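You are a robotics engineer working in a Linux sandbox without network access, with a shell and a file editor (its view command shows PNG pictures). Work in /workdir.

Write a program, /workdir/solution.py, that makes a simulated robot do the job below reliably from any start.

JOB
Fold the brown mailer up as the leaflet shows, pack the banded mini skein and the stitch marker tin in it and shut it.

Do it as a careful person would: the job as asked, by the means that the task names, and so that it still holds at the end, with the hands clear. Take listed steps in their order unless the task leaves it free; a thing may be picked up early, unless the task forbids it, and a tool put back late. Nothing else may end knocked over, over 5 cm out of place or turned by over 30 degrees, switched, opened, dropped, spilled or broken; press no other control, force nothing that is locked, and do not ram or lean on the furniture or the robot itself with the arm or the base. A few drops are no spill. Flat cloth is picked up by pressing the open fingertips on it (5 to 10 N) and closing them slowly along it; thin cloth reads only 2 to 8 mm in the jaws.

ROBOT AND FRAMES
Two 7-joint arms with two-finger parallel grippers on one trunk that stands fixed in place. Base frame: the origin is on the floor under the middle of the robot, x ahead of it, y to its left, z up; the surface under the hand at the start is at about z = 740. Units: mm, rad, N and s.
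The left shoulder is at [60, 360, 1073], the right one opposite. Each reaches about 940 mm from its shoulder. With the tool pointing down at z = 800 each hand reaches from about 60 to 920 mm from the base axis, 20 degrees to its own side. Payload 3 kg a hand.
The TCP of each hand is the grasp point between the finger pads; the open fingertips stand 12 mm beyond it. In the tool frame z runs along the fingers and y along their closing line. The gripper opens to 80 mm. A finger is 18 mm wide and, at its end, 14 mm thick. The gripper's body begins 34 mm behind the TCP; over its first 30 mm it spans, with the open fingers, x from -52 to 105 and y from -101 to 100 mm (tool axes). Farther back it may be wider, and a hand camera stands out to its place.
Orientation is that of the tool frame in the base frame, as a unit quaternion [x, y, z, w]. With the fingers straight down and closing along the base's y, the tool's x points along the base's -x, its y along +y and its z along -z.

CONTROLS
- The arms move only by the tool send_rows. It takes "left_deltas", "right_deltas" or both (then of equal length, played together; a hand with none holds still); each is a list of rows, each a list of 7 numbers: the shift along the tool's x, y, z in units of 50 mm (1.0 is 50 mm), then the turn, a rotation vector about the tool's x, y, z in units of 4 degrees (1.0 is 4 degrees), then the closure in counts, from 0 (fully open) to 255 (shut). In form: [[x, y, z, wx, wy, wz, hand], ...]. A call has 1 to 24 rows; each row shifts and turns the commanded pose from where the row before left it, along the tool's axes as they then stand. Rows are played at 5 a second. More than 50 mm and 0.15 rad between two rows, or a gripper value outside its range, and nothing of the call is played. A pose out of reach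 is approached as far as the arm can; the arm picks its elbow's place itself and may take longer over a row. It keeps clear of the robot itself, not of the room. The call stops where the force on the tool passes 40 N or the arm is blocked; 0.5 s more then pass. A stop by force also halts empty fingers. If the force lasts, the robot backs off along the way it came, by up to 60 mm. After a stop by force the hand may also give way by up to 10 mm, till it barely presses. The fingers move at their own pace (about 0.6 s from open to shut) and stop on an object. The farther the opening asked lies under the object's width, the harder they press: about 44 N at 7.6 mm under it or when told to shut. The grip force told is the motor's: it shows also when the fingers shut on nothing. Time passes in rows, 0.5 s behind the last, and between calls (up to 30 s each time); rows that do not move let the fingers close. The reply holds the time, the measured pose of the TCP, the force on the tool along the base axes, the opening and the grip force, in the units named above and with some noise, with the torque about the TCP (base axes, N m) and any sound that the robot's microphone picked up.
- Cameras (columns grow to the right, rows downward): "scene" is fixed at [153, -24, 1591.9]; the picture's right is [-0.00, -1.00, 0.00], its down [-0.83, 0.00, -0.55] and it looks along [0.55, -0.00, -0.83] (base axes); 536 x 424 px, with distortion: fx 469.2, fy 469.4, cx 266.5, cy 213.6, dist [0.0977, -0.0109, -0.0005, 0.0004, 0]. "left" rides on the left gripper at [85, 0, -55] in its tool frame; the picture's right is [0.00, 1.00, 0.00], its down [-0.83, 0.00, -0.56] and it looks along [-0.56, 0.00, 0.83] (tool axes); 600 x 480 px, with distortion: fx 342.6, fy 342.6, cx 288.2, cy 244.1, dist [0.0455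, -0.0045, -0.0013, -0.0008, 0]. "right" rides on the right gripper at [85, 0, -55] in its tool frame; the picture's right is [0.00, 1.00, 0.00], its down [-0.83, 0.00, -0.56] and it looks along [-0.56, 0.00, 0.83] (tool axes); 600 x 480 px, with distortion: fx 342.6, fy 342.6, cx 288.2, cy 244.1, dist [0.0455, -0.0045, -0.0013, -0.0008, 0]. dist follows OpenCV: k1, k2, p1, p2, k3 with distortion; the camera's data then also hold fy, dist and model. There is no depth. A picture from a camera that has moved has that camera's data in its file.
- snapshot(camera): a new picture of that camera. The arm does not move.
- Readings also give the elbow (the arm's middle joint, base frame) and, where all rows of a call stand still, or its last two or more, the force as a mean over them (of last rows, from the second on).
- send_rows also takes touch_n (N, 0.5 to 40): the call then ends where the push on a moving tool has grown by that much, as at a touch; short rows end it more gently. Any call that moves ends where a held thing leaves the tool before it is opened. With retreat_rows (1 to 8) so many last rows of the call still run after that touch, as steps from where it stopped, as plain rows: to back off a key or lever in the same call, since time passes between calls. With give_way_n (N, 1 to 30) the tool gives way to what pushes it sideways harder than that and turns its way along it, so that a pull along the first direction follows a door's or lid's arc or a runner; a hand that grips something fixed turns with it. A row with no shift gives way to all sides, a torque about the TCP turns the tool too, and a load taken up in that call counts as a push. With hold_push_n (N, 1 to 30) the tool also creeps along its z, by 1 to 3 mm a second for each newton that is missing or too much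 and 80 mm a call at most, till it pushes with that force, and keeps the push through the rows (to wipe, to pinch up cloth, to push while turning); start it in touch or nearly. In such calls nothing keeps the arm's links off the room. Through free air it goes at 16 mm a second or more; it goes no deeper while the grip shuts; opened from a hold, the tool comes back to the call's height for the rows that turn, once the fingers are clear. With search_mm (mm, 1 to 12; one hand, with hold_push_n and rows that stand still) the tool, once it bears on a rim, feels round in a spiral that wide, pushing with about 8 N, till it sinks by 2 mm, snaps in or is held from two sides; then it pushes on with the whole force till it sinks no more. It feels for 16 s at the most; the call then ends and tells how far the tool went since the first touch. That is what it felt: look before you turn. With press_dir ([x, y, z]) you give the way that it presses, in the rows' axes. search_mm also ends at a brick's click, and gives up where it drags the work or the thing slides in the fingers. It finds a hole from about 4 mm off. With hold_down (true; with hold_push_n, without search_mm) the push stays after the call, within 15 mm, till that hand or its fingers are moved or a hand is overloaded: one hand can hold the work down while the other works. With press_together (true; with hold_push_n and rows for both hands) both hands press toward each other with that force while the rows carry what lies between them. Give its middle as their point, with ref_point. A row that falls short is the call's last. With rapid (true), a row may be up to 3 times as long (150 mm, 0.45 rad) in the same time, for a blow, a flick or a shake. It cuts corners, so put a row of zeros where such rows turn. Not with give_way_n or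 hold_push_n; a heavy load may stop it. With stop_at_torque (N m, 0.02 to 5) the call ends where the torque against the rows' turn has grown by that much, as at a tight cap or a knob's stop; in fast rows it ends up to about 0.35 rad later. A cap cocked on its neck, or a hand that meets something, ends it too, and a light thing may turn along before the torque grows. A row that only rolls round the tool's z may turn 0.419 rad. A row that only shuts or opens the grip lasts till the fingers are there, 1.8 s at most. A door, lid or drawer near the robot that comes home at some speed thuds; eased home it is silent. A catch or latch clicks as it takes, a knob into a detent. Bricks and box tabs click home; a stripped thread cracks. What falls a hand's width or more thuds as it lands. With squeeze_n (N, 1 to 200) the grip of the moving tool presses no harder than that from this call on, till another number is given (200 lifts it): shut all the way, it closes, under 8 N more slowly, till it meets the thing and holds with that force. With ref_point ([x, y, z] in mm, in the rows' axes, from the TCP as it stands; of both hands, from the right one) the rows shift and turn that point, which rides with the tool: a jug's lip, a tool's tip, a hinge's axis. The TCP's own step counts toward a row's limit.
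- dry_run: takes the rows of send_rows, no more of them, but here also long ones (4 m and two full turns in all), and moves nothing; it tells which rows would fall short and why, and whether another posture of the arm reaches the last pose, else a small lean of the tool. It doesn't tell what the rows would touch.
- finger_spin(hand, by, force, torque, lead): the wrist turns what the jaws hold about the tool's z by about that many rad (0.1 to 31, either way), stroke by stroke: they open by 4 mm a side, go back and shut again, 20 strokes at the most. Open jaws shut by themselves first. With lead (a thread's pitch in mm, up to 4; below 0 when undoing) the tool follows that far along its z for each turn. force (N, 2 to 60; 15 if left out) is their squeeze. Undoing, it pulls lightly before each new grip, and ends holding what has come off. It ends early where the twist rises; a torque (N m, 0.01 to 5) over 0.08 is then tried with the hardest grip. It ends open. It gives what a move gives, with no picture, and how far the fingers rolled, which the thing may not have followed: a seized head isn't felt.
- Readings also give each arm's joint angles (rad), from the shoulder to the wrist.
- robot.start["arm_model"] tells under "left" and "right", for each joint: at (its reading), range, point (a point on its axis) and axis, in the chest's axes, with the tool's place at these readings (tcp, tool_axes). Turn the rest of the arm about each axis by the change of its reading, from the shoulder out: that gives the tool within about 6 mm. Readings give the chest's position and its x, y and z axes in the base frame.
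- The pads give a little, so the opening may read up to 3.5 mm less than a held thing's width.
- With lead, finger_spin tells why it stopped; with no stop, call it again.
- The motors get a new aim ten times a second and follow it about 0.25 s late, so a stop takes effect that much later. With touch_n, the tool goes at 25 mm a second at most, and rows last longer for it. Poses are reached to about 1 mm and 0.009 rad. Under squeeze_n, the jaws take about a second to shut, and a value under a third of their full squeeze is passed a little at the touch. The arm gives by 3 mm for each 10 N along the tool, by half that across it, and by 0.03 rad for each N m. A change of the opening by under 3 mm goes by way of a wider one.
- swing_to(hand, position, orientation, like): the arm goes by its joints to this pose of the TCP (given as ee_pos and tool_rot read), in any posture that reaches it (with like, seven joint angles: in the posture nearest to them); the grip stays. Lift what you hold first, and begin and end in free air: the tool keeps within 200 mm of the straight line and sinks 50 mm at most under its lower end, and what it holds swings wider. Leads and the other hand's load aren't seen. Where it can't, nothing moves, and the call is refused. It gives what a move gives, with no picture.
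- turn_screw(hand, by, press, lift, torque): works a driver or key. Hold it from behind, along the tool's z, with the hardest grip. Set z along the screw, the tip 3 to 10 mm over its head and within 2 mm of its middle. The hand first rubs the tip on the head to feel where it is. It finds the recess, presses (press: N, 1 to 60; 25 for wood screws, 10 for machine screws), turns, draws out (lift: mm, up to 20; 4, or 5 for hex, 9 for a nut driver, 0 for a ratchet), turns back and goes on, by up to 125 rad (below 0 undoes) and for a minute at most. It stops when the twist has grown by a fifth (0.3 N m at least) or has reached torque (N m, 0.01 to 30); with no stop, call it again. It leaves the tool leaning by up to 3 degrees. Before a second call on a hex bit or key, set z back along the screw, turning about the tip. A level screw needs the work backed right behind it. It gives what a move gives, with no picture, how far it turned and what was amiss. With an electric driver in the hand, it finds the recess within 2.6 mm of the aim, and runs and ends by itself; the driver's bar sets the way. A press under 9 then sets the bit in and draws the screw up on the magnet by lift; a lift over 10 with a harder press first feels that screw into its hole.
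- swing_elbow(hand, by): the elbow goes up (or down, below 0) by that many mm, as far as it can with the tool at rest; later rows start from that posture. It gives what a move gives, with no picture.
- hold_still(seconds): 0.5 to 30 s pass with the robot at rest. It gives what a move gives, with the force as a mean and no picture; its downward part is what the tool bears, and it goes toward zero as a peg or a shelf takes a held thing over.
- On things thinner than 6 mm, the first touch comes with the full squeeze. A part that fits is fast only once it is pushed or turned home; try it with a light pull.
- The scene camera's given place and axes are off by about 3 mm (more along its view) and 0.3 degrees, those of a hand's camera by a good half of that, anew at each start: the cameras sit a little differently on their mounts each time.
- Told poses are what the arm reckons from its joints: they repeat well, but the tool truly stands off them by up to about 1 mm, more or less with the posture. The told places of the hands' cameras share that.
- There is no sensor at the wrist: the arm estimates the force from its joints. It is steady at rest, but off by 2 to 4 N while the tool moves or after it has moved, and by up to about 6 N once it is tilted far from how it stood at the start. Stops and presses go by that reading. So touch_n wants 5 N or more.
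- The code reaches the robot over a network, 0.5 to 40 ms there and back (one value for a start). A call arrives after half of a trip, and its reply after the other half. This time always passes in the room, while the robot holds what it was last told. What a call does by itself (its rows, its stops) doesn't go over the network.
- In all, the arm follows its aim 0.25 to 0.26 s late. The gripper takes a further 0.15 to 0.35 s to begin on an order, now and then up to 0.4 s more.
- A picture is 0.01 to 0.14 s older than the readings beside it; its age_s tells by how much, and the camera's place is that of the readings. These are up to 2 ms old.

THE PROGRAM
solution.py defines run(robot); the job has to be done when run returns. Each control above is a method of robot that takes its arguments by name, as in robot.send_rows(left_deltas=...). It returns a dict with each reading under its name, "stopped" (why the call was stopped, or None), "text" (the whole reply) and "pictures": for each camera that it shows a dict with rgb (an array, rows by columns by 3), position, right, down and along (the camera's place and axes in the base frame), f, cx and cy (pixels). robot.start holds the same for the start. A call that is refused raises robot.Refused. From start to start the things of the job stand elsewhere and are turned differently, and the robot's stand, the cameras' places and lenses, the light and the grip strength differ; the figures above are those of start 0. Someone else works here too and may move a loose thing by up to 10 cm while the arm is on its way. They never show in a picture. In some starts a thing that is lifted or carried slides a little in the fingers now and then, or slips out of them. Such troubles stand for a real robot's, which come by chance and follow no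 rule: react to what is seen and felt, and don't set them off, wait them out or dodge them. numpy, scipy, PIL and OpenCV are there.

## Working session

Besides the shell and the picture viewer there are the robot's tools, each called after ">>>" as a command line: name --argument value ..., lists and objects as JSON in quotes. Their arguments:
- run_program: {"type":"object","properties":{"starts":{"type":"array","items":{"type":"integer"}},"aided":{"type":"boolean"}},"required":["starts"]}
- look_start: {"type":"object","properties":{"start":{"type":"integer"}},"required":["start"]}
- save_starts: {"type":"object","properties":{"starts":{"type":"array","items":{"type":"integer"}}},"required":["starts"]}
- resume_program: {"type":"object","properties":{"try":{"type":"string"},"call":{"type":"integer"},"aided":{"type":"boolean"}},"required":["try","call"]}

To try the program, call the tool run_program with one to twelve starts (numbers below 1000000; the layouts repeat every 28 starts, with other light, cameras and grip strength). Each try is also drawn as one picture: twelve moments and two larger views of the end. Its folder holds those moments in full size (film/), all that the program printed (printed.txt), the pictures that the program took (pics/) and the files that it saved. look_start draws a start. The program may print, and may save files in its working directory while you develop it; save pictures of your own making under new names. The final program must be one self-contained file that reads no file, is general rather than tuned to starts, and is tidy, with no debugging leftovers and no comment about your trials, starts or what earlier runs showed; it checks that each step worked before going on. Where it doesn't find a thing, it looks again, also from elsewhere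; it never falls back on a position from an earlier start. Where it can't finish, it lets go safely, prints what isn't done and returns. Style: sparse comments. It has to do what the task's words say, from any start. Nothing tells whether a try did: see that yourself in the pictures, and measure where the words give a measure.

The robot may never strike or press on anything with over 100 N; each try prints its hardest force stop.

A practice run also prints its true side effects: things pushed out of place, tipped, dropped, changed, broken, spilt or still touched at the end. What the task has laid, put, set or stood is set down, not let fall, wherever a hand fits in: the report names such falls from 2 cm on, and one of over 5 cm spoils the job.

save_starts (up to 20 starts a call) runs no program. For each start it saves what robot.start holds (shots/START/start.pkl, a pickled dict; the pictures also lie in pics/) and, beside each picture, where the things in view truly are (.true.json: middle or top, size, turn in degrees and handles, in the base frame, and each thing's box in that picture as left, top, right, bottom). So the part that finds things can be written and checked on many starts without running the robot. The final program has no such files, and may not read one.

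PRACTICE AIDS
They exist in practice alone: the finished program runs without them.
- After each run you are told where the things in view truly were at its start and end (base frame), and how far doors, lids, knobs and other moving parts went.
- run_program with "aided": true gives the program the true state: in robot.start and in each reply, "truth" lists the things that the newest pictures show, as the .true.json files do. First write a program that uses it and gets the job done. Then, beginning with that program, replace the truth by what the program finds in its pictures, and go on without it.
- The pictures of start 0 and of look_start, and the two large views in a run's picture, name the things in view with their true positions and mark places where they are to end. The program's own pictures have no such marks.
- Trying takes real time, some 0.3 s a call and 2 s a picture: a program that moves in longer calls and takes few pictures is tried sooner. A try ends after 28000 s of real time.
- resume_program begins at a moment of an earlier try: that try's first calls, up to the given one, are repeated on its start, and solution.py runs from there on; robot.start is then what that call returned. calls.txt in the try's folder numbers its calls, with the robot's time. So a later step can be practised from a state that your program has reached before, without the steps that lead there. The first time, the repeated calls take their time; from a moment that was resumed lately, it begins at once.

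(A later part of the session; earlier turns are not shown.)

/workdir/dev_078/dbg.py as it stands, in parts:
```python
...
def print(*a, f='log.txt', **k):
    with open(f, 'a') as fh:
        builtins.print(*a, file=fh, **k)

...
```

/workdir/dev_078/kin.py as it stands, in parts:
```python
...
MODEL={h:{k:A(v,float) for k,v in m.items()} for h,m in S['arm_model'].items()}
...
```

```bash
cd /workdir/dev; cat fold.py lid.py
```

```text
# Folding

FRONT, BACK, TUCK = -54., 54., 225.5
LIFTED = 10
PIVOT = A([0, 41, 0.])
BLOCK_SIDE, CAMERA_SIDE = (-9, 0, TIP), (9, 0, TIP)


def tilted(deg):
    return rot('y', deg) @ down(270)


class Folder:
    def __init__(self, arms):
        self.a = arms

    def press(self, h, M, xy, R, force=18):
        a = self.a
        z = 3 + 9 * abs(R[2, 0])
        a.move(h, M.at([*xy, z + 12], R, 80), M.at([*xy, z + 4], R))
        if not a.move(h, M.at([*xy, z - 5], R), step=.8, touch_n=6):
            raise Trouble('no touch')
        p, R = a.aim[h]
        a.move(h, *[(p, R, None)] * 4, hold_push_n=force, hold_down=True, press_dir=list(map(float, -R[2])))
        a.sync(h)

    def let_go(self, h, by=(0, 0, 25)):
        self.a.shift(h, A(by, float))
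        self.a.sync(h)

    def buckle(self, M, ends, raised, top=50, bite=2.2):
        """Lifts two opposite flaps off the table by their edges; ends maps a hand to (hinge, outward, length, R, face)."""
        a, floor = self.a, dict.fromkeys(HANDS, 6)

        def at(h, dr, angle=0, z=None):
            hinge, out, length, R, face = ends[h]
            r, z = length + dr, floor[h] if z is None else z
            return M.at([*(A(hinge) + A(out) * r * cos(angle)), r * sin(angle) + z], R, 0, face)
        flat = [h for h in HANDS if raised[h] < LIFTED]
        a.play({h: [at(h, 9, 0, 60), at(h, 9, 0, 12), at(h, 9, 0, 4)] for h in HANDS})
        for h in flat:
            floor[h] = a.feel_table(h) + .4
        for h in flat:
            stop = {k: -ends[k][2] * (1 - cos(1.15 * raised[k])) - bite for k in HANDS}
            a.play({k: [at(k, d) for d in (9, 9, 6, 4, *np.linspace(2.5, stop[k], 9))] for k in HANDS})
            arc = top * A([.03, .08, .15, .23, .31, .4, .5, .6, .7, .8, .9, 1, 1, 1])
            a.move(h, *[at(h, -bite, t) for t in arc], at(h, 6, top), at(h, 12, 25), at(h, 9, 0, 6))
            floor[h], raised = 6, {**raised, h: 20}
        a.play({h: [at(h, 9), at(h, 12, 0, 45)] for h in HANDS})

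    def start_walls(self, M, front, tuck):
        ends = {'left': ((-26, FRONT), (0, -1), 67.5, down(270), BLOCK_SIDE),
                'right': ((-26, TUCK), (0, 1), 58.5, down(270), CAMERA_SIDE)}
        self.a.play({'left': [M.at([-150, -140, 120], down(230), 0)], 'right': [M.at([80, 250, 120], down(300), 0)]})
        self.buckle(M, ends, {'left': front, 'right': tuck})

    def pinch(self, h, squeeze=200):
        if not 1.2 < self.a.jaws(h, 0, squeeze_n=squeeze) < 5:
            raise Trouble('the card is not between the fingers')

    def scoop(self, h, at, angles, gap):
        """Stands a lifted flap up with its edge on the middle of one pad, brings the other finger to it and grips it."""
        self.a.move(h, *[at(t, gap) for t in angles], step=8)
        self.a.move(h, *[at(angles[-1], g) for g in range(gap - 6, 13, -6)])
        self.pinch(h, 15)

    def on_wall(self, h, M, angle, r=None):
        """The pose in which the left hand bears on the front wall, or the right on the back wall, at that angle."""
        out, r = SIDE[h], r or np.interp(angle, [30, 60, 160], [56, 60, 50])
        R = down(90 * out, np.interp(angle, [12, 45, 140, 160], [27, 42, 42, 23]))
        y, z = 54 + r * cos(angle) + 1.5 * sin(angle), r * sin(angle) + 1.5 - 1.5 * cos(angle)
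        return M.at([-26, out * y, z], R, 0, BLOCK_SIDE)

    def fold_front(self, M):
        a = self.a
        R = down(90, 28)
        a.play({'right': [M.at([0, 200, 110], down(0), 80), M.at([22, 16, 60], R)],
                'left': [M.at([-26, -145, 40], down(270, 20)), self.on_wall('left', M, 7, 76)]})
        self.press('right', M, (22, 16), R, 14)
        a.move('left', self.on_wall('left', M, 9, 64), self.on_wall('left', M, 12, 56), step=4)
        a.move('left', *[self.on_wall('left', M, t) for t in (*range(15, 45, 3), *range(45, 136, 9))])
        a.move('left', *[self.on_wall('left', M, t) for t in range(138, 157, 2)])
        self.let_go('right')

    def prop_front(self, M):
        self.a.move('left', M.at([-26, -145, 60], down(270, 20), 0),
                    *[self.on_wall('left', M, t) for t in range(45, 96, 10)])

    def pull_back(self, M, flap):
        a, x, G = self.a, -10, down(0)

        def edge(t, gap):
            return flap.at([x, TUCK + 61 * cos(t) - gap / 2, 60 * sin(t) - np.interp(t, [55, 82], [10.5, 15])], G, gap)
        a.move('right', M.at([x, 150, 60], down(90, 10), 70), flap.at([x, 255, 70], G), flap.at([x, 255, 10], G))
        self.scoop('right', edge, (21, 27, 33, 40, 50, 60, 72, 82), 70)
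        path = []
        for back in range(0, 91, 5):
            lid = back + min(15, 8 + back)
            path.append(M.at([x, BACK + 67 * cos(back) + 104.5 * cos(lid), 45 + 67 * sin(back) + 104.5 * sin(lid)], G))
        a.move('right', *path[:8])
        a.move('right', *path[8:])
        a.wait(2)
        a.move('right', *path[:10:-1])
        a.jaws('right', 50)
        a.shift('right', UP * 40)

    def fold_back(self, M, front):
        a, x = self.a, -26

        def both(*pairs):
            a.play({h: [self.on_wall(h, M, t[i]) for t in pairs] for i, h in enumerate(HANDS)})
        a.move('right', M.at([x, 230, 250], down(45), 0), M.at([x, 295, 190], down(90)), M.at([x, 292, 80], down(90)),
               M.at([x, 267, 30], down(90)), M.at([x, 195, 25], down(90, 15)), M.at([x, 150, 25], down(90, 30)))
        a.move('right', *[self.on_wall('right', M, t) for t in (40, 50, 60, 70, 80, 90)], step=15)
        both((front, 95), (min(front, 135), 115), (125, 125), (118, 134))
        both(*[(118, t) for t in range(135, 144)])
        a.wait(6)
        both((115, 135), (112, 125), (105, 110), (95, 95), (80, 80), (65, 60), (55, 45))
        a.play({'left': [M.at([x, -115, 60], down(270, 30)), M.at([-80, -130, 110], down(240, 10))],
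                'right': [M.at([x, 170, 35], down(90, 35)), M.at([200, 180, 70], down(60))]})

    def start_sides(self, M, raised):
        a = self.a
        a.play({h: [M.of(h).at([250, -20, 100], down(0), 0)] for h in HANDS})
        ends = {h: ((s * 167.1, 0), (s, 0), 64.5, down(90 - 90 * s), BLOCK_SIDE) for h, s in SIDE.items()}
        self.buckle(M, ends, raised)

    def hold_front(self, h, M, goal, x=30):
        """Grips the front wall and draws the mailer by it to the goal."""
        a, M = self.a, M.of(h)
        R = down(0, 22)
        a.move(h, *[M.at(p, R, 36) for p in ([x + 30, -110, 110], [x + 20, -62, 90], [x, -60, 44], [x, -54, 38])])
        self.pinch(h)
        a.move(h, goal.of(h).at([x, -54, 38], R), step=12)

    def drop_front(self, h, M):
        a, M = self.a, M.of(h)
        a.jaws(h, 30)
        a.move(h, M.at([50, -58, 100], down(0, 22)), M.at([200, -90, 120], down(0)))

    def fold_ears(self, h, M):
        a, M = self.a, M.of(h)
        R = down(180, -55)
        way = [M.at([240, -80, 130], down(0), 56), M.at([240, -80, 130], down(270)),
               M.at([220, -20, 100], down(180, -20)), M.at([160, 20, 45], R)]
        a.move(h, *way, M.at([155, 46, 22], R))
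        a.move(h, *[M.at([x, y, 18], R) for x, y in ((124, 46), (124, 14), (120, -6), (114, -20))], step=12)
        a.move(h, M.at([124, 0, 18], R), M.at([155, 0, 22], R), M.at([158, -100, 22], R, 0))
        a.move(h, *[M.at([x, -y, 18], R) for x, y in ((124, 100), (124, 55), (120, 35), (114, 22))], step=12)
        a.move(h, M.at([150, -20, 22], R))
        a.move(h, M.at([150, 0, 22], R, 80))
        a.move(h, M.at([118, 0, 18], R), step=12)
        a.jaws(h, 30)
        a.move(h, M.at([72, 0, 18], R), step=8)
        a.jaws(h, 58)
        a.wait(5)
        a.jaws(h, 30)
        a.move(h, M.at([140, 0, 22], R), step=20)
        a.move(h, *way[::-1])

    def raise_side(self, h, M, flap):
        a, M, flap = self.a, M.of(h), flap.of(h)
        G, outer = tilted(15), (0, -25, TIP)

        def edge(t, gap):
            z = 63 * sin(t) - np.interp(t, [45, 72], [10.5, 13])
            return flap.at([167 + 63 * cos(t), -6, z], G, gap, (0, -gap / 2, TIP))
        a.move(h, M.at([250, -20, 90], down(0), 50), M.at([245, -6, 70], G, 50, outer), flap.at([245, -6, 7], G, 50, outer))
        self.scoop(h, edge, (17, 24, 32, 40, 50, 60, 72), 50)
        path = []
        for wall in range(0, 91, 6):
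            inner = np.interp(wall, [0, 90], [75, 88])
            top = (wall + inner) / 2
            path.append(M.at([93.3 + 67 * cos(wall) + 6.8 * cos(top) + 46 * cos(inner), -6,
                              2 + 67 * sin(wall) + 6.8 * sin(top) + 46 * sin(inner)], tilted(90 - inner)))
        a.move(h, *path[:8])
        a.move(h, *path[8:])
        a.wait(2)
        a.move(h, *path[:9:-1])
        a.jaws(h, 50, squeeze_n=200)
        a.shift(h, UP * 35)

    def roll_side(self, h, M, first, lid, sprung):
        """Rolls the raised side over the ears and locks it; the other hand begins on the front wall."""
        a, M = self.a, M.of(h)

        def inner(x, z):
            return M.at([x, -6, z], tilted(20), 50, (0, 25, TIP))

        def outer(z, tilt, gap):
            return M.at([96, -6, z], tilted(tilt), gap, (0, -gap / 2, TIP))
        a.move(h, inner(215, 145), inner(215, 95), inner(185, 95))
        a.move(h, inner(140, 100), inner(108, 91), step=12)
        if sprung:
            a.move(h, inner(100, 64), outer(47, 20, 50), outer(42, 15, 40), outer(36, 10, 31), step=5)
        else:
            a.move(h, inner(92, 86), inner(76, 78), step=4)
            a.move(h, outer(56, 20, 50), step=8)
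        # The free hand props the back wall up for the first side, and keeps the box from tipping for the second.
        o, N, R = OTHER[h], M.of(OTHER[h]), down(0, 55) if first else down(-40, 35)
        a.jaws(o, 30)
        a.leave(o, N.at([70, -58, 100], down(0, 22)), N.at([175, -30, 125], R, 80) if first else N.at([83, -35, 110], R))
        if first:
            a.move(o, N.at([175, 110, 125], R), N.at([120, 110, 118], R))
            a.move(o, N.at([120, 17 + 49.5 * np.tan(np.radians(2.5 - lid)), 118], R), step=4)
        else:
            a.move(o, N.at([83, -35, 79], R, 0), step=8)
        if not sprung:
            a.move(h, outer(46, 10, 45), outer(41, 5, 39), outer(36, 0, 33), step=3)
        a.clicks = 0
        a.move(h, outer(31, 0, 27), step=3)
        a.move(h, M.at([90, -6, 29], tilted(0), 0), step=3, squeeze_n=200)
        self.lock(h, M, first)
        a.jaws(h, 30, squeeze_n=200)
        a.leave(h, M.at([90, -6, 110], tilted(0)))
        a.move(h, M.at([200, -60, 120], down(315)))
        way = [[125, 50, 120], [190, 50, 125]] if first else [[110, -50, 115]]
        a.move(o, *[N.at(p, R) for p in way], N.at([250, -20, 100], down(0)))

    def lock(self, h, M, propped):
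        """Closes the double wall, rocking it where the squeeze is not enough, and presses its tabs into their slots."""
        a = self.a
        for squeeze, wide, ease in ((3, 11, 4), (2, 0, 4), (4, 11, 0), (1, 0, -8), (3, 0, 0)):
            if a.jaws(h, 0, squeeze_n=200) > 35:
                raise Trouble('the inner wall is wedged across the fingers')
            for limit in (wide, 11, 11):
                if a.width(h) > limit:
                    z = M.local(a.point(h))[2] + 18
                    a.move(h, *[M.at([90, -6, z], tilted(t), 0, (0, 0, TIP - 18)) for t in (-10, -10, 3, 3, 0)], turn=3)
            a.jaws(h, 0, squeeze_n=squeeze)
            a.move(h, *[(*a.aim[h], None)] * 22, hold_push_n=30)
            home = a.clicks
            a.shift(h, UP * 10, step=3, touch_n=40)
            a.sync(h)
            if home:
                return
            if propped:
                a.shift(OTHER[h], M.R @ [0, ease, 0])
        if not a.clicks:
            raise Trouble('the tabs did not click')


# Shutting

HINGE = A([0, 54, 68.5])


class Closer(Folder):
    def on_lid(self, h, M, lid, p, R, gap=None, ref=(0, 0, TIP)):
        """p and R are given as if the lid stood upright on its hinge."""
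        return M.of(h).at(HINGE + rot('x', lid) @ A(p, float), rot('x', lid) @ R, gap, ref)

    def on_tuck(self, h, M, lid, tuck, off=0, gap=None):
        x, lean = (56, -65) if h == 'left' else (59, -80)
        p = A([x + off, 0, 104.5]) + rot('x', tuck) @ [0, 0, 30]
        return self.on_lid(h, M, lid, p, rot('x', tuck) @ down(180, lean), gap)

    def way_to_tuck(self, h, M):
        M = M.of(h)
        return [M.at([240, 0, 170], down(0), 44), M.at([230, 0, 200], down(270)), M.at([210, 50, 200], down(180, -20))]

    def take_tuck(self, h, M, lid, tuck):
        self.a.move(h, *self.way_to_tuck(h, M), *[self.on_tuck(h, M, lid, tuck, d) for d in (110, 0)])
        self.pinch(h)

    def drop_tuck(self, h, M, lid, tuck):
        self.a.jaws(h, 44)
        self.a.leave(h, self.on_tuck(h, M, lid, tuck, 110))
        self.a.move(h, *self.way_to_tuck(h, M)[::-1])

    def fold_wing(self, h, M, lid):
        a, R = self.a, down(0, 75)

        def push(wing, r=50):
            p = A([82.2, 0, 66]) + rot('z', -wing) @ [r - 14 * (wing > 90), 1.5, 0]
            return self.on_lid(h, M, lid, p, R, 50, (-9, 25 + 14 * (wing <= 90), TIP))

        def pinch(x, gap):
            return self.on_lid(h, M, lid, [x, 1.5, 66], R, gap, (-9, -gap / 2, TIP))
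        a.move(h, push(-10, 100), push(-20))
        a.move(h, *[push(w) for w in range(-10, 111, 6)])
        a.move(h, pinch(56, 40), step=4)
        a.move(h, *[pinch(x, g) for x, g in zip(np.linspace(54, 48, 7), np.linspace(36.6, 16.5, 7)) for _ in 'ab'])
        a.wait(5)
        a.move(h, *[pinch(x, g) for x, g in zip(np.linspace(48, 54, 5), np.linspace(20, 40, 5)) for _ in 'ab'])
        a.move(h, pinch(95, 40), step=8)
        a.leave(h, pinch(190, 40))

    def crease(self, M, lid, tuck):
        a = self.a

        def wing(off, gap):
            return self.on_lid('right', M, lid, [117 + off, 0, 58], down(0, 75), gap)
        if tuck > 42:
            self.take_tuck('left', M, lid, 56)
        else:
            a.move('right', wing(80, 60), wing(0, 60))
            self.pinch('right')
            self.take_tuck('left', M, lid, tuck)
            a.move('left', *[self.on_tuck('left', M, lid, t) for t in np.linspace(tuck, 102, 16)])
            a.wait(5)
            a.move('left', *[self.on_tuck('left', M, lid, t) for t in np.linspace(96, 56, 6)])
            a.jaws('right', 40)
            a.leave('right', wing(60, 40))
        self.fold_wing('right', M, lid)
        self.drop_tuck('left', M, lid, 56)

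    def lower(self, M, lid, wing):
        self.take_tuck('right', M, lid, 56)
        if wing < 75:
            self.fold_wing('left', M, lid)
        self.bend_hinge(M, lid, 56, 55)

    def reopen(self, M, lid, tuck):
        way = [M.of('left').at(p, down(0, 55), 0) for p in ([190, -50, 140], [105, -40, 90], [84, -40, 80])]
        self.a.move('left', *way, step=20)
        self.take_tuck('right', M, lid, tuck)
        self.bend_hinge(M, lid, tuck, 0)
        self.a.leave('left', *way[::-1])

    def bend_hinge(self, M, lid, tuck, beyond):
        """Swings the lid by its tuck flap so far that it springs back to about 30 degrees."""
        self.a.move('right', *[self.on_tuck('right', M, t, tuck) for t in np.linspace(lid, beyond, 20)])
        self.a.wait(5)
        self.a.move('right', *[self.on_tuck('right', M, t, tuck) for t in np.linspace(beyond, 34, 6)])
        self.drop_tuck('right', M, 34, tuck)

    def tuck_in(self, M, tucked):
        """Guides the tuck flap behind the front wall and presses the lid down; tells whether it went all the way."""
        a = self.a

        def push(lid, tuck, off=0):
            p = [-15, 0, 104.5] + rot('x', tuck) @ [0, 1.5 + off, 34]
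            return M.at(HINGE + rot('x', lid) @ p, down(270, 25), 0, BLOCK_SIDE)

        def cap(lid, off=0):
            rear, along = A([25, 56.5 + off, 58 + off]), rot('x', lid) @ UP
            d = HINGE + rot('x', lid) @ [25, 1.5, 0] - [25, 56.5, 58]
            d += along * (np.sqrt(76 ** 2 - d @ d + (d @ along) ** 2) - d @ along)
            return M.at(rear, rot('x', -np.degrees(np.arctan2(d[2], -d[1]))) @ down(0), 76, (0, -38, TIP))

        def both(*stops):
            a.play({'left': [push(*s) for s in stops],
                    'right': [cap(max(38, lid - over(100, tuck) / 6)) for lid, tuck, *_ in stops]})
        if not tucked:
            a.play({'right': [M.at([170, 130, 150], down(0), 76), cap(38, 20), cap(38)],
                    'left': [M.at([-170, -50, 190], down(225, 15), 0), M.at([-70, -55, 200], down(270, 25)),
                             push(39, 55, 20)]})
            both((39, 55, 8), (40, 55), (42, 59), (45, 64), *[(48, t) for t in range(70, 123, 4)])
            both(*[(t, 122) for t in range(50, 62, 2)], (62, 120), (64, 117), (66, 113))
            a.move('left', push(66, 100, 6), push(60, 90, 30), M.at([-150, -100, 150], down(240, 10)))
        else:
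            a.move('right', M.at([170, 130, 150], down(0), 76), cap(70, 60), cap(70, 10))
        a.move('right', *[cap(t) for t in np.arange(66.8, 92.1, 1.2)])
        a.wait(10)
        home = a.force('right')[2] < 12
        a.move('right', cap(85), cap(70, 10), cap(70, 60))
        return home
```

```bash
cd /workdir/dev; cat kin.py t1.py; cat plan.py; cat mk.sh final.sh e5.py dbg.py
```

```text
import pickle, glob, numpy as np
from scipy.spatial.transform import Rotation as Rot
A=np.array
S=pickle.load(open('/workdir/shots/0/start.pkl','rb'))
MODEL={h:{k:A(v,float) for k,v in m.items()} for h,m in S['arm_model'].items()}
CH=A([0,0,1073.])
def rod(a,t):
    K=A([[0,-a[2],a[1]],[a[2],0,-a[0]],[-a[1],a[0],0]])
    return np.eye(3)+np.sin(t)*K+(1-np.cos(t))*K@K
def fk(h,q):
    m=MODEL[h]; R=np.eye(3); t=np.zeros(3); P=[];Z=[]
    for i in range(7):
        p=m['point'][i]; a=m['axis'][i]/np.linalg.norm(m['axis'][i])
        P.append(R@p+t+CH); Z.append(R@a)
        Ri=rod(a,q[i]-m['at'][i]); t=t+R@(p-Ri@p); R=R@Ri
    return R@m['tcp']+t+CH, R@m['tool_axes'].T, A(P), A(Z)
def jac(h,q):
    p,R,P,Z=fk(h,q)
    return p,R,np.vstack([np.cross(Z,p-P).T/1000,Z.T])
def trace(run):
    f=open(glob.glob('/workdir/runs/%s*'%run)[0]+'/trace.pkl','rb'); o=[]
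    while True:
        try: o.append(pickle.load(f))
        except EOFError: return o

HOME={'left':A([.12,.3,.09,2.,0,.9,-.8]),'right':A([.12,.3,.09,2.,0,.9,-.8])}
def ik(h,q,p,R,n=12,like=None):
    lo,hi=MODEL[h]['range'].T; q=q.copy()
    for i in range(n):
        p0,R0,J=jac(h,q)
        e=np.r_[(p-p0)/1000,Rot.from_matrix(R@R0.T).as_rotvec()]
        if like is None and np.abs(e).max()<2e-4: break
        free=np.ones(7,bool)
        for _ in range(3):
            Jf=J*free
            Ji=Jf.T@np.linalg.inv(Jf@Jf.T+1e-5*np.eye(6))
            d=Ji@e
            if like is not None and i<n-8: d+=(np.eye(7)-Ji@Jf)@((like-q)*free)*.3
            d*=min(1,.3/max(np.abs(d).max(),1e-9))
            bad=((q+d>hi)|(q+d<lo))&free
            if not bad.any(): break
            free&=~bad
        q=np.clip(q+d,lo,hi)
    p0,R0,_,_=fk(h,q)
    return q,np.linalg.norm(p-p0),np.linalg.norm(Rot.from_matrix(R@R0.T).as_rotvec())
def balls(h,q):
    p,R,P,Z=fk(h,q); o=[]
    for a,b,r in ((P[0],P[2],65),(P[3],P[4],58),(P[4],P[6]-R[:,2]*107,52),(P[6]-R[:,2]*150,p-R[:,2]*150,48)):
        o+=[[*(a+(b-a)*t),r] for t in np.linspace(0,1,5)]
    for y in (-82,-41,0,41,82):
        for z in (-54,-95): o.append([*(p+R@[0,y,z]),22])
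    o+=[[*(p+R@[95,0,-65]),22],[*(p+R@[-36,0,-62]),20]]
    return A(o)
class Fake:
    Refused=RuntimeError
    def __init__(s):
        s.q={h:A(S[h+'_joint angles']) for h in MODEL}; s.cmd={h:fk(h,s.q[h])[:2] for h in MODEL}; s.t=0; s.log=[]
        s.start=s.reply()
    def reply(s,**k):
        r=dict(stopped=None,text='',time=s.t,heard='click',**k)
        for h in MODEL:
            p,R=s.cmd[h]
            r.update({h+'_ee_pos':p,h+'_tool_rot':Rot.from_matrix(R).as_quat(),h+'_width':3.,h+'_wrist_force':[0,0,0],h+'_joint angles':s.q[h]})
        return r
    def hold_still(s,seconds): s.t+=seconds; return s.reply()
    def swing_to(s,hand,position,orientation,like=None):
        R=Rot.from_quat(orientation).as_matrix(); like=A(like)
        s.q[hand],e,w=ik(hand,like,A(position),R,60,like); s.cmd[hand]=(A(position),R); s.t+=2
        return s.reply()
    def send_rows(s,**k):
        hs=[h for h in MODEL if h+'_deltas' in k]
        for rows in zip(*[k[h+'_deltas'] for h in hs]):
            rec={}
            for h,row in zip(hs,rows):
                p,R=s.cmd[h]; q0=s.q[h]
                for f in (.5,1):
                    p1=p+R@A(row[:3])*50*f; R1=R@Rot.from_rotvec(np.radians(A(row[3:6])*4*f)).as_matrix()
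                    s.q[h],e,w=ik(h,s.q[h],p1,R1)
                s.cmd[h]=(p1,R1); rec[h]=(s.q[h].copy(),e,w,np.abs(s.q[h]-q0).max())
            a,b=(balls(h,s.q[h]) for h in MODEL)
            rec['d']=(np.linalg.norm(a[:,None,:3]-b[None,:,:3],axis=2)-a[:,None,3]-b[None,:,3]).min()
            rec['balls']=np.vstack([a,b])
            s.log.append(rec); s.t+=.2
        s.t+=.55
        r=s.reply()
        if 'touch_n' in k: r['stopped']='as much as was asked'
        return r
    def report(s,name):
        o='%-12s %3ds d=%3d'%(name,s.t,min([r['d'] for r in s.log] or [999]))
        for h in MODEL:
            L=[r[h] for r in s.log if h in r]
            if L:
                Q=A([l[0] for l in L])
                o+=' |%s '%h[0]+' '.join('q%d %.1f..%.1f'%(i+1,Q[:,i].min(),Q[:,i].max()) for i in (2,3,4,5,6))+' v%.2f'%max(l[3] for l in L)
                e,w=max(l[1] for l in L),max(l[2] for l in L)
                if e>1 or w>.01: o+=' SHORT %.0f %.2f'%(e,w)
        log,s.log=s.log,[]
        print(o); return log
from env import *
import kin
np.set_printoptions(precision=2)
lo,hi=kin.MODEL['left']['range'].T; LIKE=A([-.3,.6,1.,2.3,-2.,.9,.6]); E=A(EASY_POSTURE)
box=Mailer(x=0,y=0,z=0,yaw=0,back=88,front=90,tuck=16,**{h+' '+k:90 for h in HANDS for k in('outer','top','inner','front ear','back ear')}).rims()[:,0]
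for h in HANDS:
 for x,y in ((480,-130),(500,-50),(500,-250),(530,-150)):
  for hd,end in ((-22,1),(158,1),(-22,-1),(158,-1)):
    M=Place([x,y,740],-98,end); hold=rot('x',40)@rot('y',9)@down(hd)
    if (hd==-22)!=(end==SIDE[h]): continue
    p,R,_=M.at([-5,13,70],hold); level=down(heading_of(R)); b=M.of(h).world([250,-80,195])
    qa,e0,_=kin.ik(h,E,b,level,60,E); r=M.of(h).world(eval(sys.argv[1])); qb,e1,_=kin.ik(h,LIKE,r,R,60,LIKE)
    q=qb
    for t in np.linspace(0,1,10): q,e2,_=kin.ik(h,q,r+(p-r)*t,R)
    d=999; dev=0
    for t in np.linspace(0,1,20):
        qq=qa+(qb-qa)*t; B=np.vstack([kin.balls(h,qq),[*kin.fk(h,qq)[0],90]]); d=min(d,(np.linalg.norm(M.local(B[:,:3])[:,None]-box,axis=2).min(1)-B[:,3]).min()); dev=max(dev,np.linalg.norm(B[-1,:3]-(b+(r-b)*t)))
    print(h[0],x,y,hd,'e %.0f %.0f %.0f'%(e0,e1,e2),q,'m %.2f %.2f clr %.0f dev %.0f'%(np.minimum(qb-lo,hi-qb).min(),np.minimum(q-lo,hi-q).min(),d,dev))


# Choosing where to work

NOTCHES = {'front': [(1, 0, 139), (0, -1, 56)], 'back': [(1, 0, 139), (0, 1, 56)],
           'tuck': [(1, 0, 82.2), (.336, .942, 233.2)]}
OUTLINE = np.unique(np.vstack([outline for outline, _ in RIMS.values()]), axis=0)
WALL_ROOM = [corners((-60, 10), (-280, 0), (25,)), corners((-45, 10), (0, 312), (0,))]
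SIDE_ROOM = [corners((-275, 275), (-125, 95), (8,)), corners((-345, 345), (-30, 20), (28,))]
WALL_HEADROOM = [corners(range(-130, 79, 52), (280, 324), (46,)), corners((-45, 12), (358,), (55,)),
                 corners((-45, -5), (382,), (96,)), (260, 280, 135)]
LID_HEADROOM = [corners((-310, -250, -190), (228,), (105,)), corners((-25, 25, 75), (310,), (220,))]


def notch(M, which, clear, z):
    """The shut fingers in a notch of the flat blank, that far from both of its edges."""
    side, edges, R = which[0], NOTCHES[which[1]], down(which[2])
    normals = A([[side * nx, ny] for nx, ny, _ in edges])
    reach = A([d for *_, d in edges]) + np.abs(normals @ R[:2, :2]) @ [9, 14] + clear
    return M.at([*np.linalg.solve(normals, reach), z], R, 0)


def best_stroke(way):
    """The two opposite notches by which the hands take the blank furthest along its way, and how far."""
    choices = []
    for side, far, order, turn in itertools.product((-1, 1), ('back', 'tuck'), (1, -1), (90, 180)):
        pair, spare = dict(zip(HANDS[::order], [(side, 'front', 90 - side * turn), (-side, far, 270 - side * turn)])), []
        for W in way:
            poses = {h: notch(W, pair[h], 8, 0) for h in HANDS}
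            spare.append(min(poses['left'][0][1] - poses['right'][0][1] - 170,
                             *[min(225 - abs(stretch(h, p) - 475), 140 - abs(twist(h, p))) for h, p in poses.items()]))
        n = next((i for i, v in enumerate(spare) if v < 0), len(way))
        choices.append((n, min(spare[:n + 1]), pair))
    return max(choices, key=lambda c: c[:2])[::2]


class Plan:
    """Where the walls are folded, where the box is finished, and the way on which the blank is slid there."""

    def __init__(self, table, start, sides=(1, -1)):
        self.table, self.start = table, start
        self.work = min((Place([x, side * y, TABLE], -90 - 8 * side, side)
                         for side in sides for x in range(480, 531, 10) for y in range(-250, -49, 20)), key=self.work_cost)
        if self.work.side > 0:
            self.flat = min((Place([x, y, TABLE], yaw) for x in range(350, 561, 10) for y in range(-290, -29, 20)
                             for yaw in range(-115, -74, 5) if yaw >= -105 or y < -150), key=self.flat_cost)
            self.way = self.best_way()
            self.free = self.free_map()

    def work_cost(self, M):
        t, (x, y, _) = self.table, M.o
        return (abs(x - 500) + .3 * abs(M.side * y + 150) + .15 * np.linalg.norm(M.o - self.start.o) + 25 * (M.side < 0)
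                + 5 * over(25, t.margin(M.world(RIMS['base'][0]))).max()
                + .3 * over(10, t.margin(M.world([(-245, 0, 0), (245, 0, 0)]))).sum()
                + 5 * over(25, t.room(M.world(np.vstack(SIDE_ROOM + LID_HEADROOM)))).max())

    def flat_cost(self, M):
        t = self.table
        far = stretch('right', M.at([-26, 300, 0], down(0)))
        room = t.room(M.world(np.vstack(WALL_ROOM + WALL_HEADROOM + [OUTLINE]))).min()
        left, right = M.world([(-26, -130, 0), (-26, 293, 0)]) - SHOULDER['right']
        apart = np.cross(unit(right * [1, 1, 0]), left)[2]
        return (.15 * np.linalg.norm(M.o - self.work.o) + .05 * np.linalg.norm(M.o - self.start.o) + .5 * abs(M.yaw + 98)
                + .3 * over(far, 660) + 5 * over(far, 695) + over(165, apart) + 5 * over(145, apart)
                + .3 * over(40, room) + 3 * over(15, room) + 3 * over(15, t.margin(M.world(RIMS['base'][0]))).max()
                + .2 * over(10, t.margin(M.world([(-26, -135, 0), (-26, 298, 0)]))).sum())

    def way_by(self, spot):
        """Straight to the spot, round on it, and straight on."""
        turn = wrap(self.flat.yaw - self.start.yaw)
        stops = A([(*p[:2], self.start.yaw + turn * t)
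                   for p, t in ((self.start.world(PIVOT), 0), (spot, 0), (spot, 1), (self.flat.world(PIVOT), 1))])
        way = [s for a, b in zip(stops, stops[1:])
               for s in np.linspace(a, b, int(np.linalg.norm((b - a) * [1, 1, 3]) / 17) + 2)[1:]]
        return [self.start] + [Place([x, y, TABLE] - rot('z', yaw) @ PIVOT, yaw) for x, y, yaw in way]

    def best_way(self):
        t, ends = self.table, A([M.world(PIVOT) for M in (self.start, self.flat)])
        spots = grid(ends.mean(0), 200, 20, TABLE).reshape(-1, 3)
        turns = np.linspace(0, wrap(self.flat.yaw - self.start.yaw), 30)
        shapes = A([(OUTLINE - PIVOT) @ rot('z', self.start.yaw + turn).T for turn in turns])
        swept = [spots[:, None] + shapes.reshape(-1, 3)]
        swept += [(end + (spots - end) * k)[:, None] + shape
                  for end, shape in zip(ends, shapes[[0, -1]]) for k in (.25, .5, .75)]
        cost = (np.linalg.norm(spots[:, None] - ends, axis=2).sum(1)
                + .2 * np.linalg.norm(spots[:, :2] - [520, 0], axis=1) + 5 * over(130, t.margin(spots))
                + sum(w * over(25, t.room(s).min(1)) for w, s in zip([8] + [2] * 6, swept)))
        return self.way_by(spots[cost.argmin()])

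    def free_map(self):
        """How far each point of the table is from where the blank and the hands will pass."""
        t = self.table
        used = np.zeros(t.distance.shape, np.uint8)
        fingers = np.vstack([corners((-163, 163), (-80, 80), (0,)), corners((-101, 101), (237,), (0,))])
        for W in self.way:
            used |= Mailer(**pose_of(W)).mask(t.pixel, used.shape)
            for finger in t.pixel(W.world(fingers)):
                cv2.circle(used, tuple(map(int, finger)), 5, 1, -1)
        for lump in ([self.flat.world(r) for r in WALL_ROOM] + [self.work.world(r) for r in SIDE_ROOM]
                     + [np.vstack([M.world(corners((-235, 235), (-70, 70), (0,))) for M in (self.flat, self.work)])]):
            cv2.fillConvexPoly(used, cv2.convexHull(np.int32(t.pixel(lump))), 1)
        return np.float32(t.spread(used))

    def shrink_to(self, box):
        t = self.table
        lump = t.pixel(box.world(corners((-190, 190), (-90, 190), (0,))))
        used = cv2.fillConvexPoly(np.zeros(t.distance.shape, np.uint8), cv2.convexHull(np.int32(lump)), 1)
        self.free = np.float32(t.spread(used))
cd /workdir/dev; cat base.py dbg.py view.py model.py fold.py lid.py scene.py plan.py pack.py job.py e5.py > ../solution.py
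python3 - "$@" <<'P' >> ../solution.py
import sys,zlib,base64
a=sys.argv[1:]+['']*4
print('STATE = %r'%(base64.b64encode(zlib.compress(open('/workdir/runs/%s/state%s.pkl'%(a[0],a[1]),'rb').read())) if a[0] else None))
print('LAST =',a[2] or 99); print('REDO =',a[3] or 0)
P
python3 -m py_compile ../solution.py; python3 -m pyflakes ../solution.py 2>/dev/null | grep -v redefinition
cd /workdir/dev; cat base.py view.py model.py fold.py lid.py scene.py plan.py pack.py job.py > ${1:-../solution.py}
python3 -m py_compile ${1:-../solution.py}; python3 -m pyflakes ${1:-../solution.py} 2>/dev/null

import time, zlib, base64
SHOTS = []
_snap = Arms.snapshot
def _snapshot(self, h):
    s = _snap(self, h); SHOTS.append((h, s)); return s
Arms.snapshot = _snapshot

def dump(job, kind, before, **k):
    with open('looks.pkl', 'ab') as fh:
        pickle.dump(dict(kind=kind, shots=list(SHOTS), cams={h: dict(vars(c)) for h, c in job.cameras.items()}, before=before and before.state, true=true_state() if TRUE else None,
                         things={n: TRUE.get(n) for n in ('banded mini skein', 'stitch marker tin')}, flip=FLIP[0], **k), fh)
    del SHOTS[:]

_astray = astray
def astray(name, view, T, *g):
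    d = _astray(name, view, T, *g); print('ASTRAY', name, round(d))
    with open('astray.pkl', 'ab') as fh: pickle.dump((name, SHOTS[-1][1], dict(vars(view.camera)), T.o, T.yaw, g), fh)
    return d

_play = Arms.play
def play(self, paths, *a, **k):
    r = _play(self, paths, *a, **k)
    for h in paths:
        (p, R), (q, Q) = self.pose(h), self.aim[h]
        d, w = np.linalg.norm(p - q), np.degrees(Rot.from_matrix(R.T @ Q).magnitude())
        if (d > 2 or w > 1) and np.linalg.norm(self.force(h)) < 7: print('DRIFT', h[0], p - q, '%.1f F%.0f' % (w, np.linalg.norm(self.force(h))))
    return r
Arms.play = play

Plain = Job
class Job(Plain):
    first = -1
    def views(self, *hands, **k):
        FLIP[0] = self.mirror
        if SHOTS: dump(self, 'other', self.mailer)
        return Plain.views(self, *hands, **k)
    def look(self, aim=(), **k):
        old = self.mailer
        try: Plain.look(self, aim, **k)
        finally:
            dump(self, 'look', old, expected=dict(aim))
            m = self.mailer
            if TRUE:
                T = m.but(true_state())
                print('LOOK', getattr(old, 'scores', ''), ' '.join('%.1f' % wrap(m[k] - T[k]) for k in ('x', 'y', 'yaw')), ' '.join('%s %.0f(%.0f)' % (k, m[k], T[k]) for k in PANELS if abs(m[k] - T[k]) > (12 if 'ear' in k else 4.5)))
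            else: print('LOOK', getattr(old, 'scores', ''), ' '.join('%s %.0f' % (k, m[k]) for k in ['x', 'y', 'yaw', *aim]))
    def steps(self):
        for i, s in enumerate(Plain.steps(self)):
            if i < self.first: continue
            if i > LAST: return
            print('STEP', i, s[0], 'after call', SPY.n)
            t, pl = self.plan.table, lambda P: (P.o, P.yaw)
            pickle.dump(dict(i=i, cams={h: dict(vars(c)) for h, c in self.cameras.items()}, mirror=self.mirror, let_in=self.let_in, mailer=self.mailer.state, things={k: pl(v) for k, v in self.things.items()}, work=pl(self.plan.work),
                 edges=t.edges, distance=np.int16(np.clip(t.distance, -99, 99)), bare=np.int16(np.clip(t.bare, -99, 99))), open('state%d.pkl' % i, 'wb'))
            yield s
    def bring(self):
        if not STATE:
            Plain.bring(self)
            return print('CAL', [(c.mount * [1, 1, 1, 1e3, 1e3, 1e3]) for c in self.cameras.values()], TRUE and ['%.1f' % wrap(self.mailer[k] - true_state()[k]) for k in ('x', 'y', 'yaw')])
        s = pickle.loads(zlib.decompress(base64.b64decode(STATE)))
        for h in HANDS: vars(self.cameras[h]).update(s['cams'][h])
        for k in ('mirror', 'let_in'): setattr(self, k, s[k])
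        self.first, self.mailer, self.things = s['i'], Mailer(**s['mailer']), {k: Place(*v) for k, v in s['things'].items()}
        if self.mirror < 0: self.a = Arms(Mirrored(self.a.robot, self.a.last))
        self.plan = p = Plan.__new__(Plan); p.table = t = Table.__new__(Table); p.work = Place(*s['work'])
        t.points, t.edges, t.distance, t.bare = grid((650, 0), 800, 4, TABLE), s['edges'], np.float32(s['distance']), np.float32(s['bare'])
        self.mailer = self.mailer.but(REDO or {}); self.look()

_run = run
def run(robot):
    global SPY
    SPY = Spy(robot)
    try: _run(SPY)
    except Exception: print(traceback.format_exc())
    builtins.print(''.join(l[:150].rstrip() + '\n' for l in open('log.txt') if l.startswith(('Hitch', 'Not done', 'The mailer', 'Traceback'))))

import builtins, traceback, pickle
np.set_printoptions(precision=1, suppress=True, linewidth=200)
SHORT = {'front wall': 'F', 'back wall': 'B', 'lid': 'lid', 'tuck flap': 'tuck', 'left front ear': 'lfe', 'left back ear': 'lbe', 'right front ear': 'rfe', 'right back ear': 'rbe', 'left outer wall': 'lo', 'left wall top': 'lt', 'left inner wall': 'li', 'right outer wall': 'ro', 'right wall top': 'rt', 'right inner wall': 'ri', 'left lid wing': 'lw', 'right lid wing': 'rw'}
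TRUE = {}
FLIP = [1]

def print(*a, f='log.txt', **k):
    with open(f, 'a') as fh:
        builtins.print(*a, file=fh, **k)

def angles(T, old={}):
    s = ''
    for k, v in SHORT.items():
        t = T.get('brown mailer ' + k)
        if t and abs(t['now'] - old.get(v, 0)) > 1.5:
            old[v] = t['now']; s += '%s=%.0f ' % (v, t['now'])
    for k, v in (('brown mailer', 'M'), ('banded mini skein', 'S'), ('stitch marker tin', 'T')):
        m = T.get(k)
        if m and np.abs(A([*m['centre'], m.get('yaw', 999), m.get('tilt', 99)]) - old.get(v, 0)).max() > 1.5:
            old[v] = [*m['centre'], m.get('yaw', 999), m.get('tilt', 99)]; s += '|%s %d %d %d y%d t%d' % (v, *old[v])
    return s

def true_place(r=None, k='brown mailer'):
    m = TRUE[k]
    return Place([m['centre'][0], m['centre'][1] * FLIP[0], 740], m['yaw'] if FLIP[0] > 0 else wrap(180 - m['yaw']))

def true_state():
    M = true_place()
    s = dict(x=M.o[0], y=M.o[1], z=740., yaw=M.yaw)
    for k in SHORT:
        if 'brown mailer ' + k in TRUE:
            n = k.replace(' wall', '').replace(' flap', '').replace('lid wing', 'wing')
            if FLIP[0] < 0 and n.split()[0] in HANDS: n = OTHER[n.split()[0]] + n[n.index(' '):]
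            s[n] = TRUE['brown mailer ' + k]['now']
    return s

class Spy:
    def __init__(self, robot, n=0):
        self._r = robot; self.start = robot.start; self.Refused = robot.Refused; self.n = n; self.M = None
        TRUE.update({t['name']: t for t in robot.start.get('truth', [])})
    def __getattr__(self, name):
        def call(**k):
            r = getattr(self._r, name)(**k)
            if name == 'dry_run': return r
            self.n += 1
            T = {t['name']: t for t in r.get('truth', [])}; TRUE.update({k: {**TRUE.get(k, {}), **t} for k, t in T.items()})
            st = [f for f in traceback.extract_stack()[:-1] if f.name not in ('play', 'move', 'shift', 'jaws', 'wait', 'leave', 'travel', '<lambda>', 'both', 'pinch')][-1]
            M = Place([*TRUE['brown mailer']['centre'][:2], 740], TRUE['brown mailer']['yaw']) if 'brown mailer' in TRUE else self.M() if self.M else Place([0, 0, 740], 0)
            s = ''
            for h in HANDS:
                if h + '_deltas' in k:
                    p = A(r[h + '_ee_pos']) + Rot.from_quat(r[h + '_tool_rot']).as_matrix()[:, 2] * TIP
                    F = A(r[h + '_wrist_force']) @ M.R
                    s += ' %s(%.0f %.0f %.1f)%sw%.1f' % (h[0], *M.local(p), 'F(%.0f %.0f %.0f)' % tuple(F) if np.linalg.norm(F) > 6 else '', r[h + '_width'])
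            odd = [l[:130] for l in r['text'].split('\n') if not l.startswith(('left_', 'right_', 'chest', 'time', 'left joints', 'right joints', 'stops so')) and name not in ('snapshot', 'swing_to')]
            odd = ['touch' if 'as much as' in l else l for l in odd]
            s += ' ' + angles(T) + ' ' + ' '.join(odd)
            if s.strip(): print('%d %.0fs %s%s' % (self.n, r.get('time', 0), st.name if name != 'snapshot' else 'pic', s))
            with open('trace.pkl', 'ab') as fh:
                pickle.dump((self.n, name, {a: b for a, b in r.items() if a != 'pictures'}), fh)
            return r
        return call
```

```bash
cd /workdir; cat /tmp/tr.py; grep -v DRIFT runs/080_start332342/log.txt | sed -n '/STEP 7/,$p' | head -60 | cut -c1-220; python3 /tmp/tr.py 080_start332342 281 305 | cut -c1-250
```

```text
import pickle,sys,numpy as np
f=open('runs/%s/trace.pkl'%sys.argv[1],'rb')
lo,hi=int(sys.argv[2]),int(sys.argv[3])
while True:
    try: n,name,r=pickle.load(f)
    except EOFError: break
    if lo<=n<=hi:
        print(n,name)
        for h in ('left','right'):
            print('  ',h[0],r[h+'_ee_pos'],r[h+'_wrist_force'],r[h+'_moment'],r[h+'_elbow'],r[h+'_joint angles'])
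        print('  ',[l for l in r['text'].split('\n') if not l.startswith(('left_','right_','chest','time'))])
STEP 7 packing the skein after call 281
282 568s stand r(304 -651 289.8)w79.7  
284 573s take l(443 575 60.8)w80.0  
286 575s take l(446 578 35.9)w49.0  
287 578s take l(446 578 6.0)w49.0  
288 581s take l(446 578 6.0)w14.4  
ASTRAY skein 3
290 582s take l(445 578 20.8)w14.4  
291 586s pack l(368 367 182.8)w14.4  
292 591s stand r(463 -69 269.5)w79.7  
LOOK  x 481 y -131 yaw -98
295 596s stand r(434 -427 289.9)w79.7  
297 600s pack l(494 127 95.1)w14.4  
298 602s set_down l(494 127 95.2)w14.4  
299 604s set_down l(495 127 83.0)w14.4  left hand out of reach, approached as far as the arm can: row 6 (row 6: joint 6 at its end (1 is at the shoulder); short by 4.0 mm
Hitch: out of reach: row 6 (row 6: joint 6 at its end (1 is at the shoulder); short by 4.0 mm and 0.0 rad)
300 609s set_down l(458 451 299.8)w14.4  
301 613s set_down l(445 577 30.0)w14.4  
303 616s set_down l(446 578 6.8)w14.4  
304 617s set_down l(446 578 6.7)w22.1  
305 618s set_down l(446 578 6.7)w55.4  
306 619s set_down l(445 578 31.2)w55.4  
307 620s let_go r(434 -426 289.9)w79.7  
308 621s let_go l(446 578 31.6)w79.4  
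309 625s let_go l(469 570 279.8)w79.4  
311 629s stand l(412 318 270.5)w79.4 r(462 -69 269.4)w79.7  
LOOK  x 482 y -130 yaw -98
316 636s overview l(690 330 380.5)w79.4 r(690 -170 380.3)w79.7  
319 638s overview l(410 400 380.0)w79.4 r(411 -170 379.6)w79.7  
322 642s stand l(411 318 270.2)w79.4 r(463 -69 269.5)w79.7  
LOOK  x 482 y -130 yaw -98
327 650s stand r(304 -651 289.6)w79.7  
329 655s take l(446 575 61.9)w79.4  
331 657s take l(445 579 36.2)w49.3  
332 659s take l(445 579 6.2)w49.3  
333 663s take l(445 579 6.0)w14.1  
ASTRAY skein 3
335 664s take l(444 578 21.1)w14.1  
336 668s pack l(369 366 183.2)w14.1  
337 673s stand r(463 -69 269.7)w79.7  
LOOK  x 481 y -130 yaw -98
340 677s stand r(434 -426 290.0)w79.7  
342 682s pack l(495 126 95.0)w14.1  
343 684s set_down l(495 126 95.2)w14.1  
344 686s set_down l(495 126 81.5)w14.1  left hand out of reach, approached as far as the arm can: row 6 (row 6: joint 6 at its end (1 is at the shoulder); short by 3.0 mm
Hitch: out of reach: row 6 (row 6: joint 6 at its end (1 is at the shoulder); short by 3.0 mm and 0.0 rad)
345 691s set_down l(458 452 301.2)w14.1  
346 695s set_down l(444 579 32.0)w14.1  
347 697s set_down l(443 579 7.4)w14.1  
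348 698s set_down l(443 580 7.6)w20.5  
349 699s set_down l(443 580 7.6)w54.7  
350 700s set_down l(443 580 31.8)w54.7  
352 702s let_go r(434 -426 289.8)w79.7  
353 703s let_go l(443 580 31.8)w78.7  
354 707s let_go l(468 571 279.6)w78.7  
355 710s stand l(411 317 270.5)w78.7 r(463 -70 268.8)w79.7  
LOOK  x 482 y -130 yaw -98
360 717s overview l(691 330 379.4)w78.7 r(690 -170 379.7)w79.7  
363 720s overview l(410 400 380.4)w78.7 r(410 -170 379.7)w79.7  
366 724s stand l(412 317 270.7)w78.7 r(463 -69 269.9)w79.7  
281 snapshotTraceback (most recent call last):
  File "/tmp/tr.py", line 10, in <module>
    print('  ',h[0],r[h+'_ee_pos'],r[h+'_wrist_force'],r[h+'_moment'],r[h+'_elbow'],r[h+'_joint angles'])
                    ~^^^^^^^^^^^^^
KeyError: 'left_ee_pos'
```

```bash
cd /workdir/dev; python3 -c "
import kin,numpy as np
np.set_printoptions(precision=2,suppress=True)
for h in kin.MODEL: print(h, kin.MODEL[h]['range'].T)
"; cat env.py
```

```text
left [[-2.86 -1.73 -2.86  0.1  -2.86 -0.58 -3.65]
 [ 2.86  1.73  2.86  3.04  2.86  3.12  2.08]]
right [[-2.86 -1.73 -2.86  0.1  -2.86 -0.58 -3.65]
 [ 2.86  1.73  2.86  3.04  2.86  3.12  2.08]]
import sys,pickle,glob,time; sys.path.insert(0,'/workdir/dev')
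import os
for f in ('base','view','model','fold','lid','scene','plan','pack'):
    if os.path.exists('/workdir/dev/%s.py'%f): exec(open('/workdir/dev/%s.py'%f).read())
np.set_printoptions(precision=1,suppress=True,linewidth=200)
from lay import layout
def survey(d):
    pics=pickle.load(open(d+'/survey.pkl','rb'))
    for i,(h,r) in enumerate(pics):
        if 'left_ee_pos' in r: continue
        for k,y in zip(HANDS,(380,-130)):
            p,R,_=Place([0,0,740],0).at([640 if i<2 else 400,y,380],down(180,-18))
            r.update({k+'_ee_pos':p,k+'_tool_rot':Rot.from_matrix(R).as_quat(),k+'_width':80,k+'_elbow':[150,-360*SIDE[k],1390]})
    white={h:colour_cast([r['pictures'][h]['rgb'] for k,r in pics if k==h]) for h in HANDS}
    return [View(r['pictures'][h],r,white[h]) for h,r in pics]
def sheet(ims,n,path='/tmp/m.png'):
    ims=[np.clip(i,0,255).astype(np.uint8) for i in ims]; ims=[i if i.ndim==3 else np.dstack([i]*3) for i in ims]
    while len(ims)%n: ims.append(ims[0]*0)
    cv2.imwrite(path,np.vstack([np.hstack(ims[i:i+n]) for i in range(0,len(ims),n)])[:,:,::-1])
def flipviews(V):
    for v in V: v.eye=v.eye*[1,-1,1]; v.P=v.P*[1,-1,1]
def draw_plan(T,P,th,label):
    im=T.rgb.copy(); im[np.abs(T.distance)<5]=(255,0,0); im[(P.free>0)&(P.free<5)]=(255,255,0)
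    for W,c in ((P.flat,(0,0,255)),):
        m=Mailer(x=W.o[0],y=W.o[1],z=TABLE,yaw=W.yaw).mask(T.pixel,im.shape); cv2.drawContours(im,cv2.findContours(m,0,1)[0],-1,c,1)
    cv2.polylines(im,[np.int32(T.pixel(P.work.world(RIMS['base'][0])))],True,(0,255,0),1)
    for n,X in th.items():
        for p in T.pixel(X.world(BODY[n])): cv2.circle(im,tuple(map(int,p)),WIDTH[n]//8,(0,255,255),2)
    im=im[::-1,::-1][80:-75,20:-45].copy()
    cv2.putText(im,label,(5,20),0,.7,(255,255,0),2); return im
def looks(d):
    f=open(glob.glob('/workdir/runs/%s'%d)[0]+'/looks.pkl','rb'); o=[]
    while True:
        try: L=pickle.load(f)
        except EOFError: return o
        L['cam']={h:Camera() for h in HANDS}
        for h in HANDS: vars(L['cam'][h]).update(L['cams'][h] if 'cams' in L else dict(white=L['white'][h],card=L['card'][h]))
        L['views']=[View(*s,L['cam'][h]) for h,s in L['shots']]; o.append(L)
def overlay(v,m,c=(0,255,0),im=None):
    im=v.rgb.copy() if im is None else im
    cv2.drawContours(im,cv2.findContours(m.mask(v.pixel,im.shape),cv2.RETR_LIST,1)[0],-1,c,1); return im
def trace(d):
    f=open(glob.glob('/workdir/runs/%s'%d)[0]+'/trace.pkl','rb'); o={}
    while True:
        try: n,name,r=pickle.load(f)
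        except EOFError: return o
        o[n]=r
```

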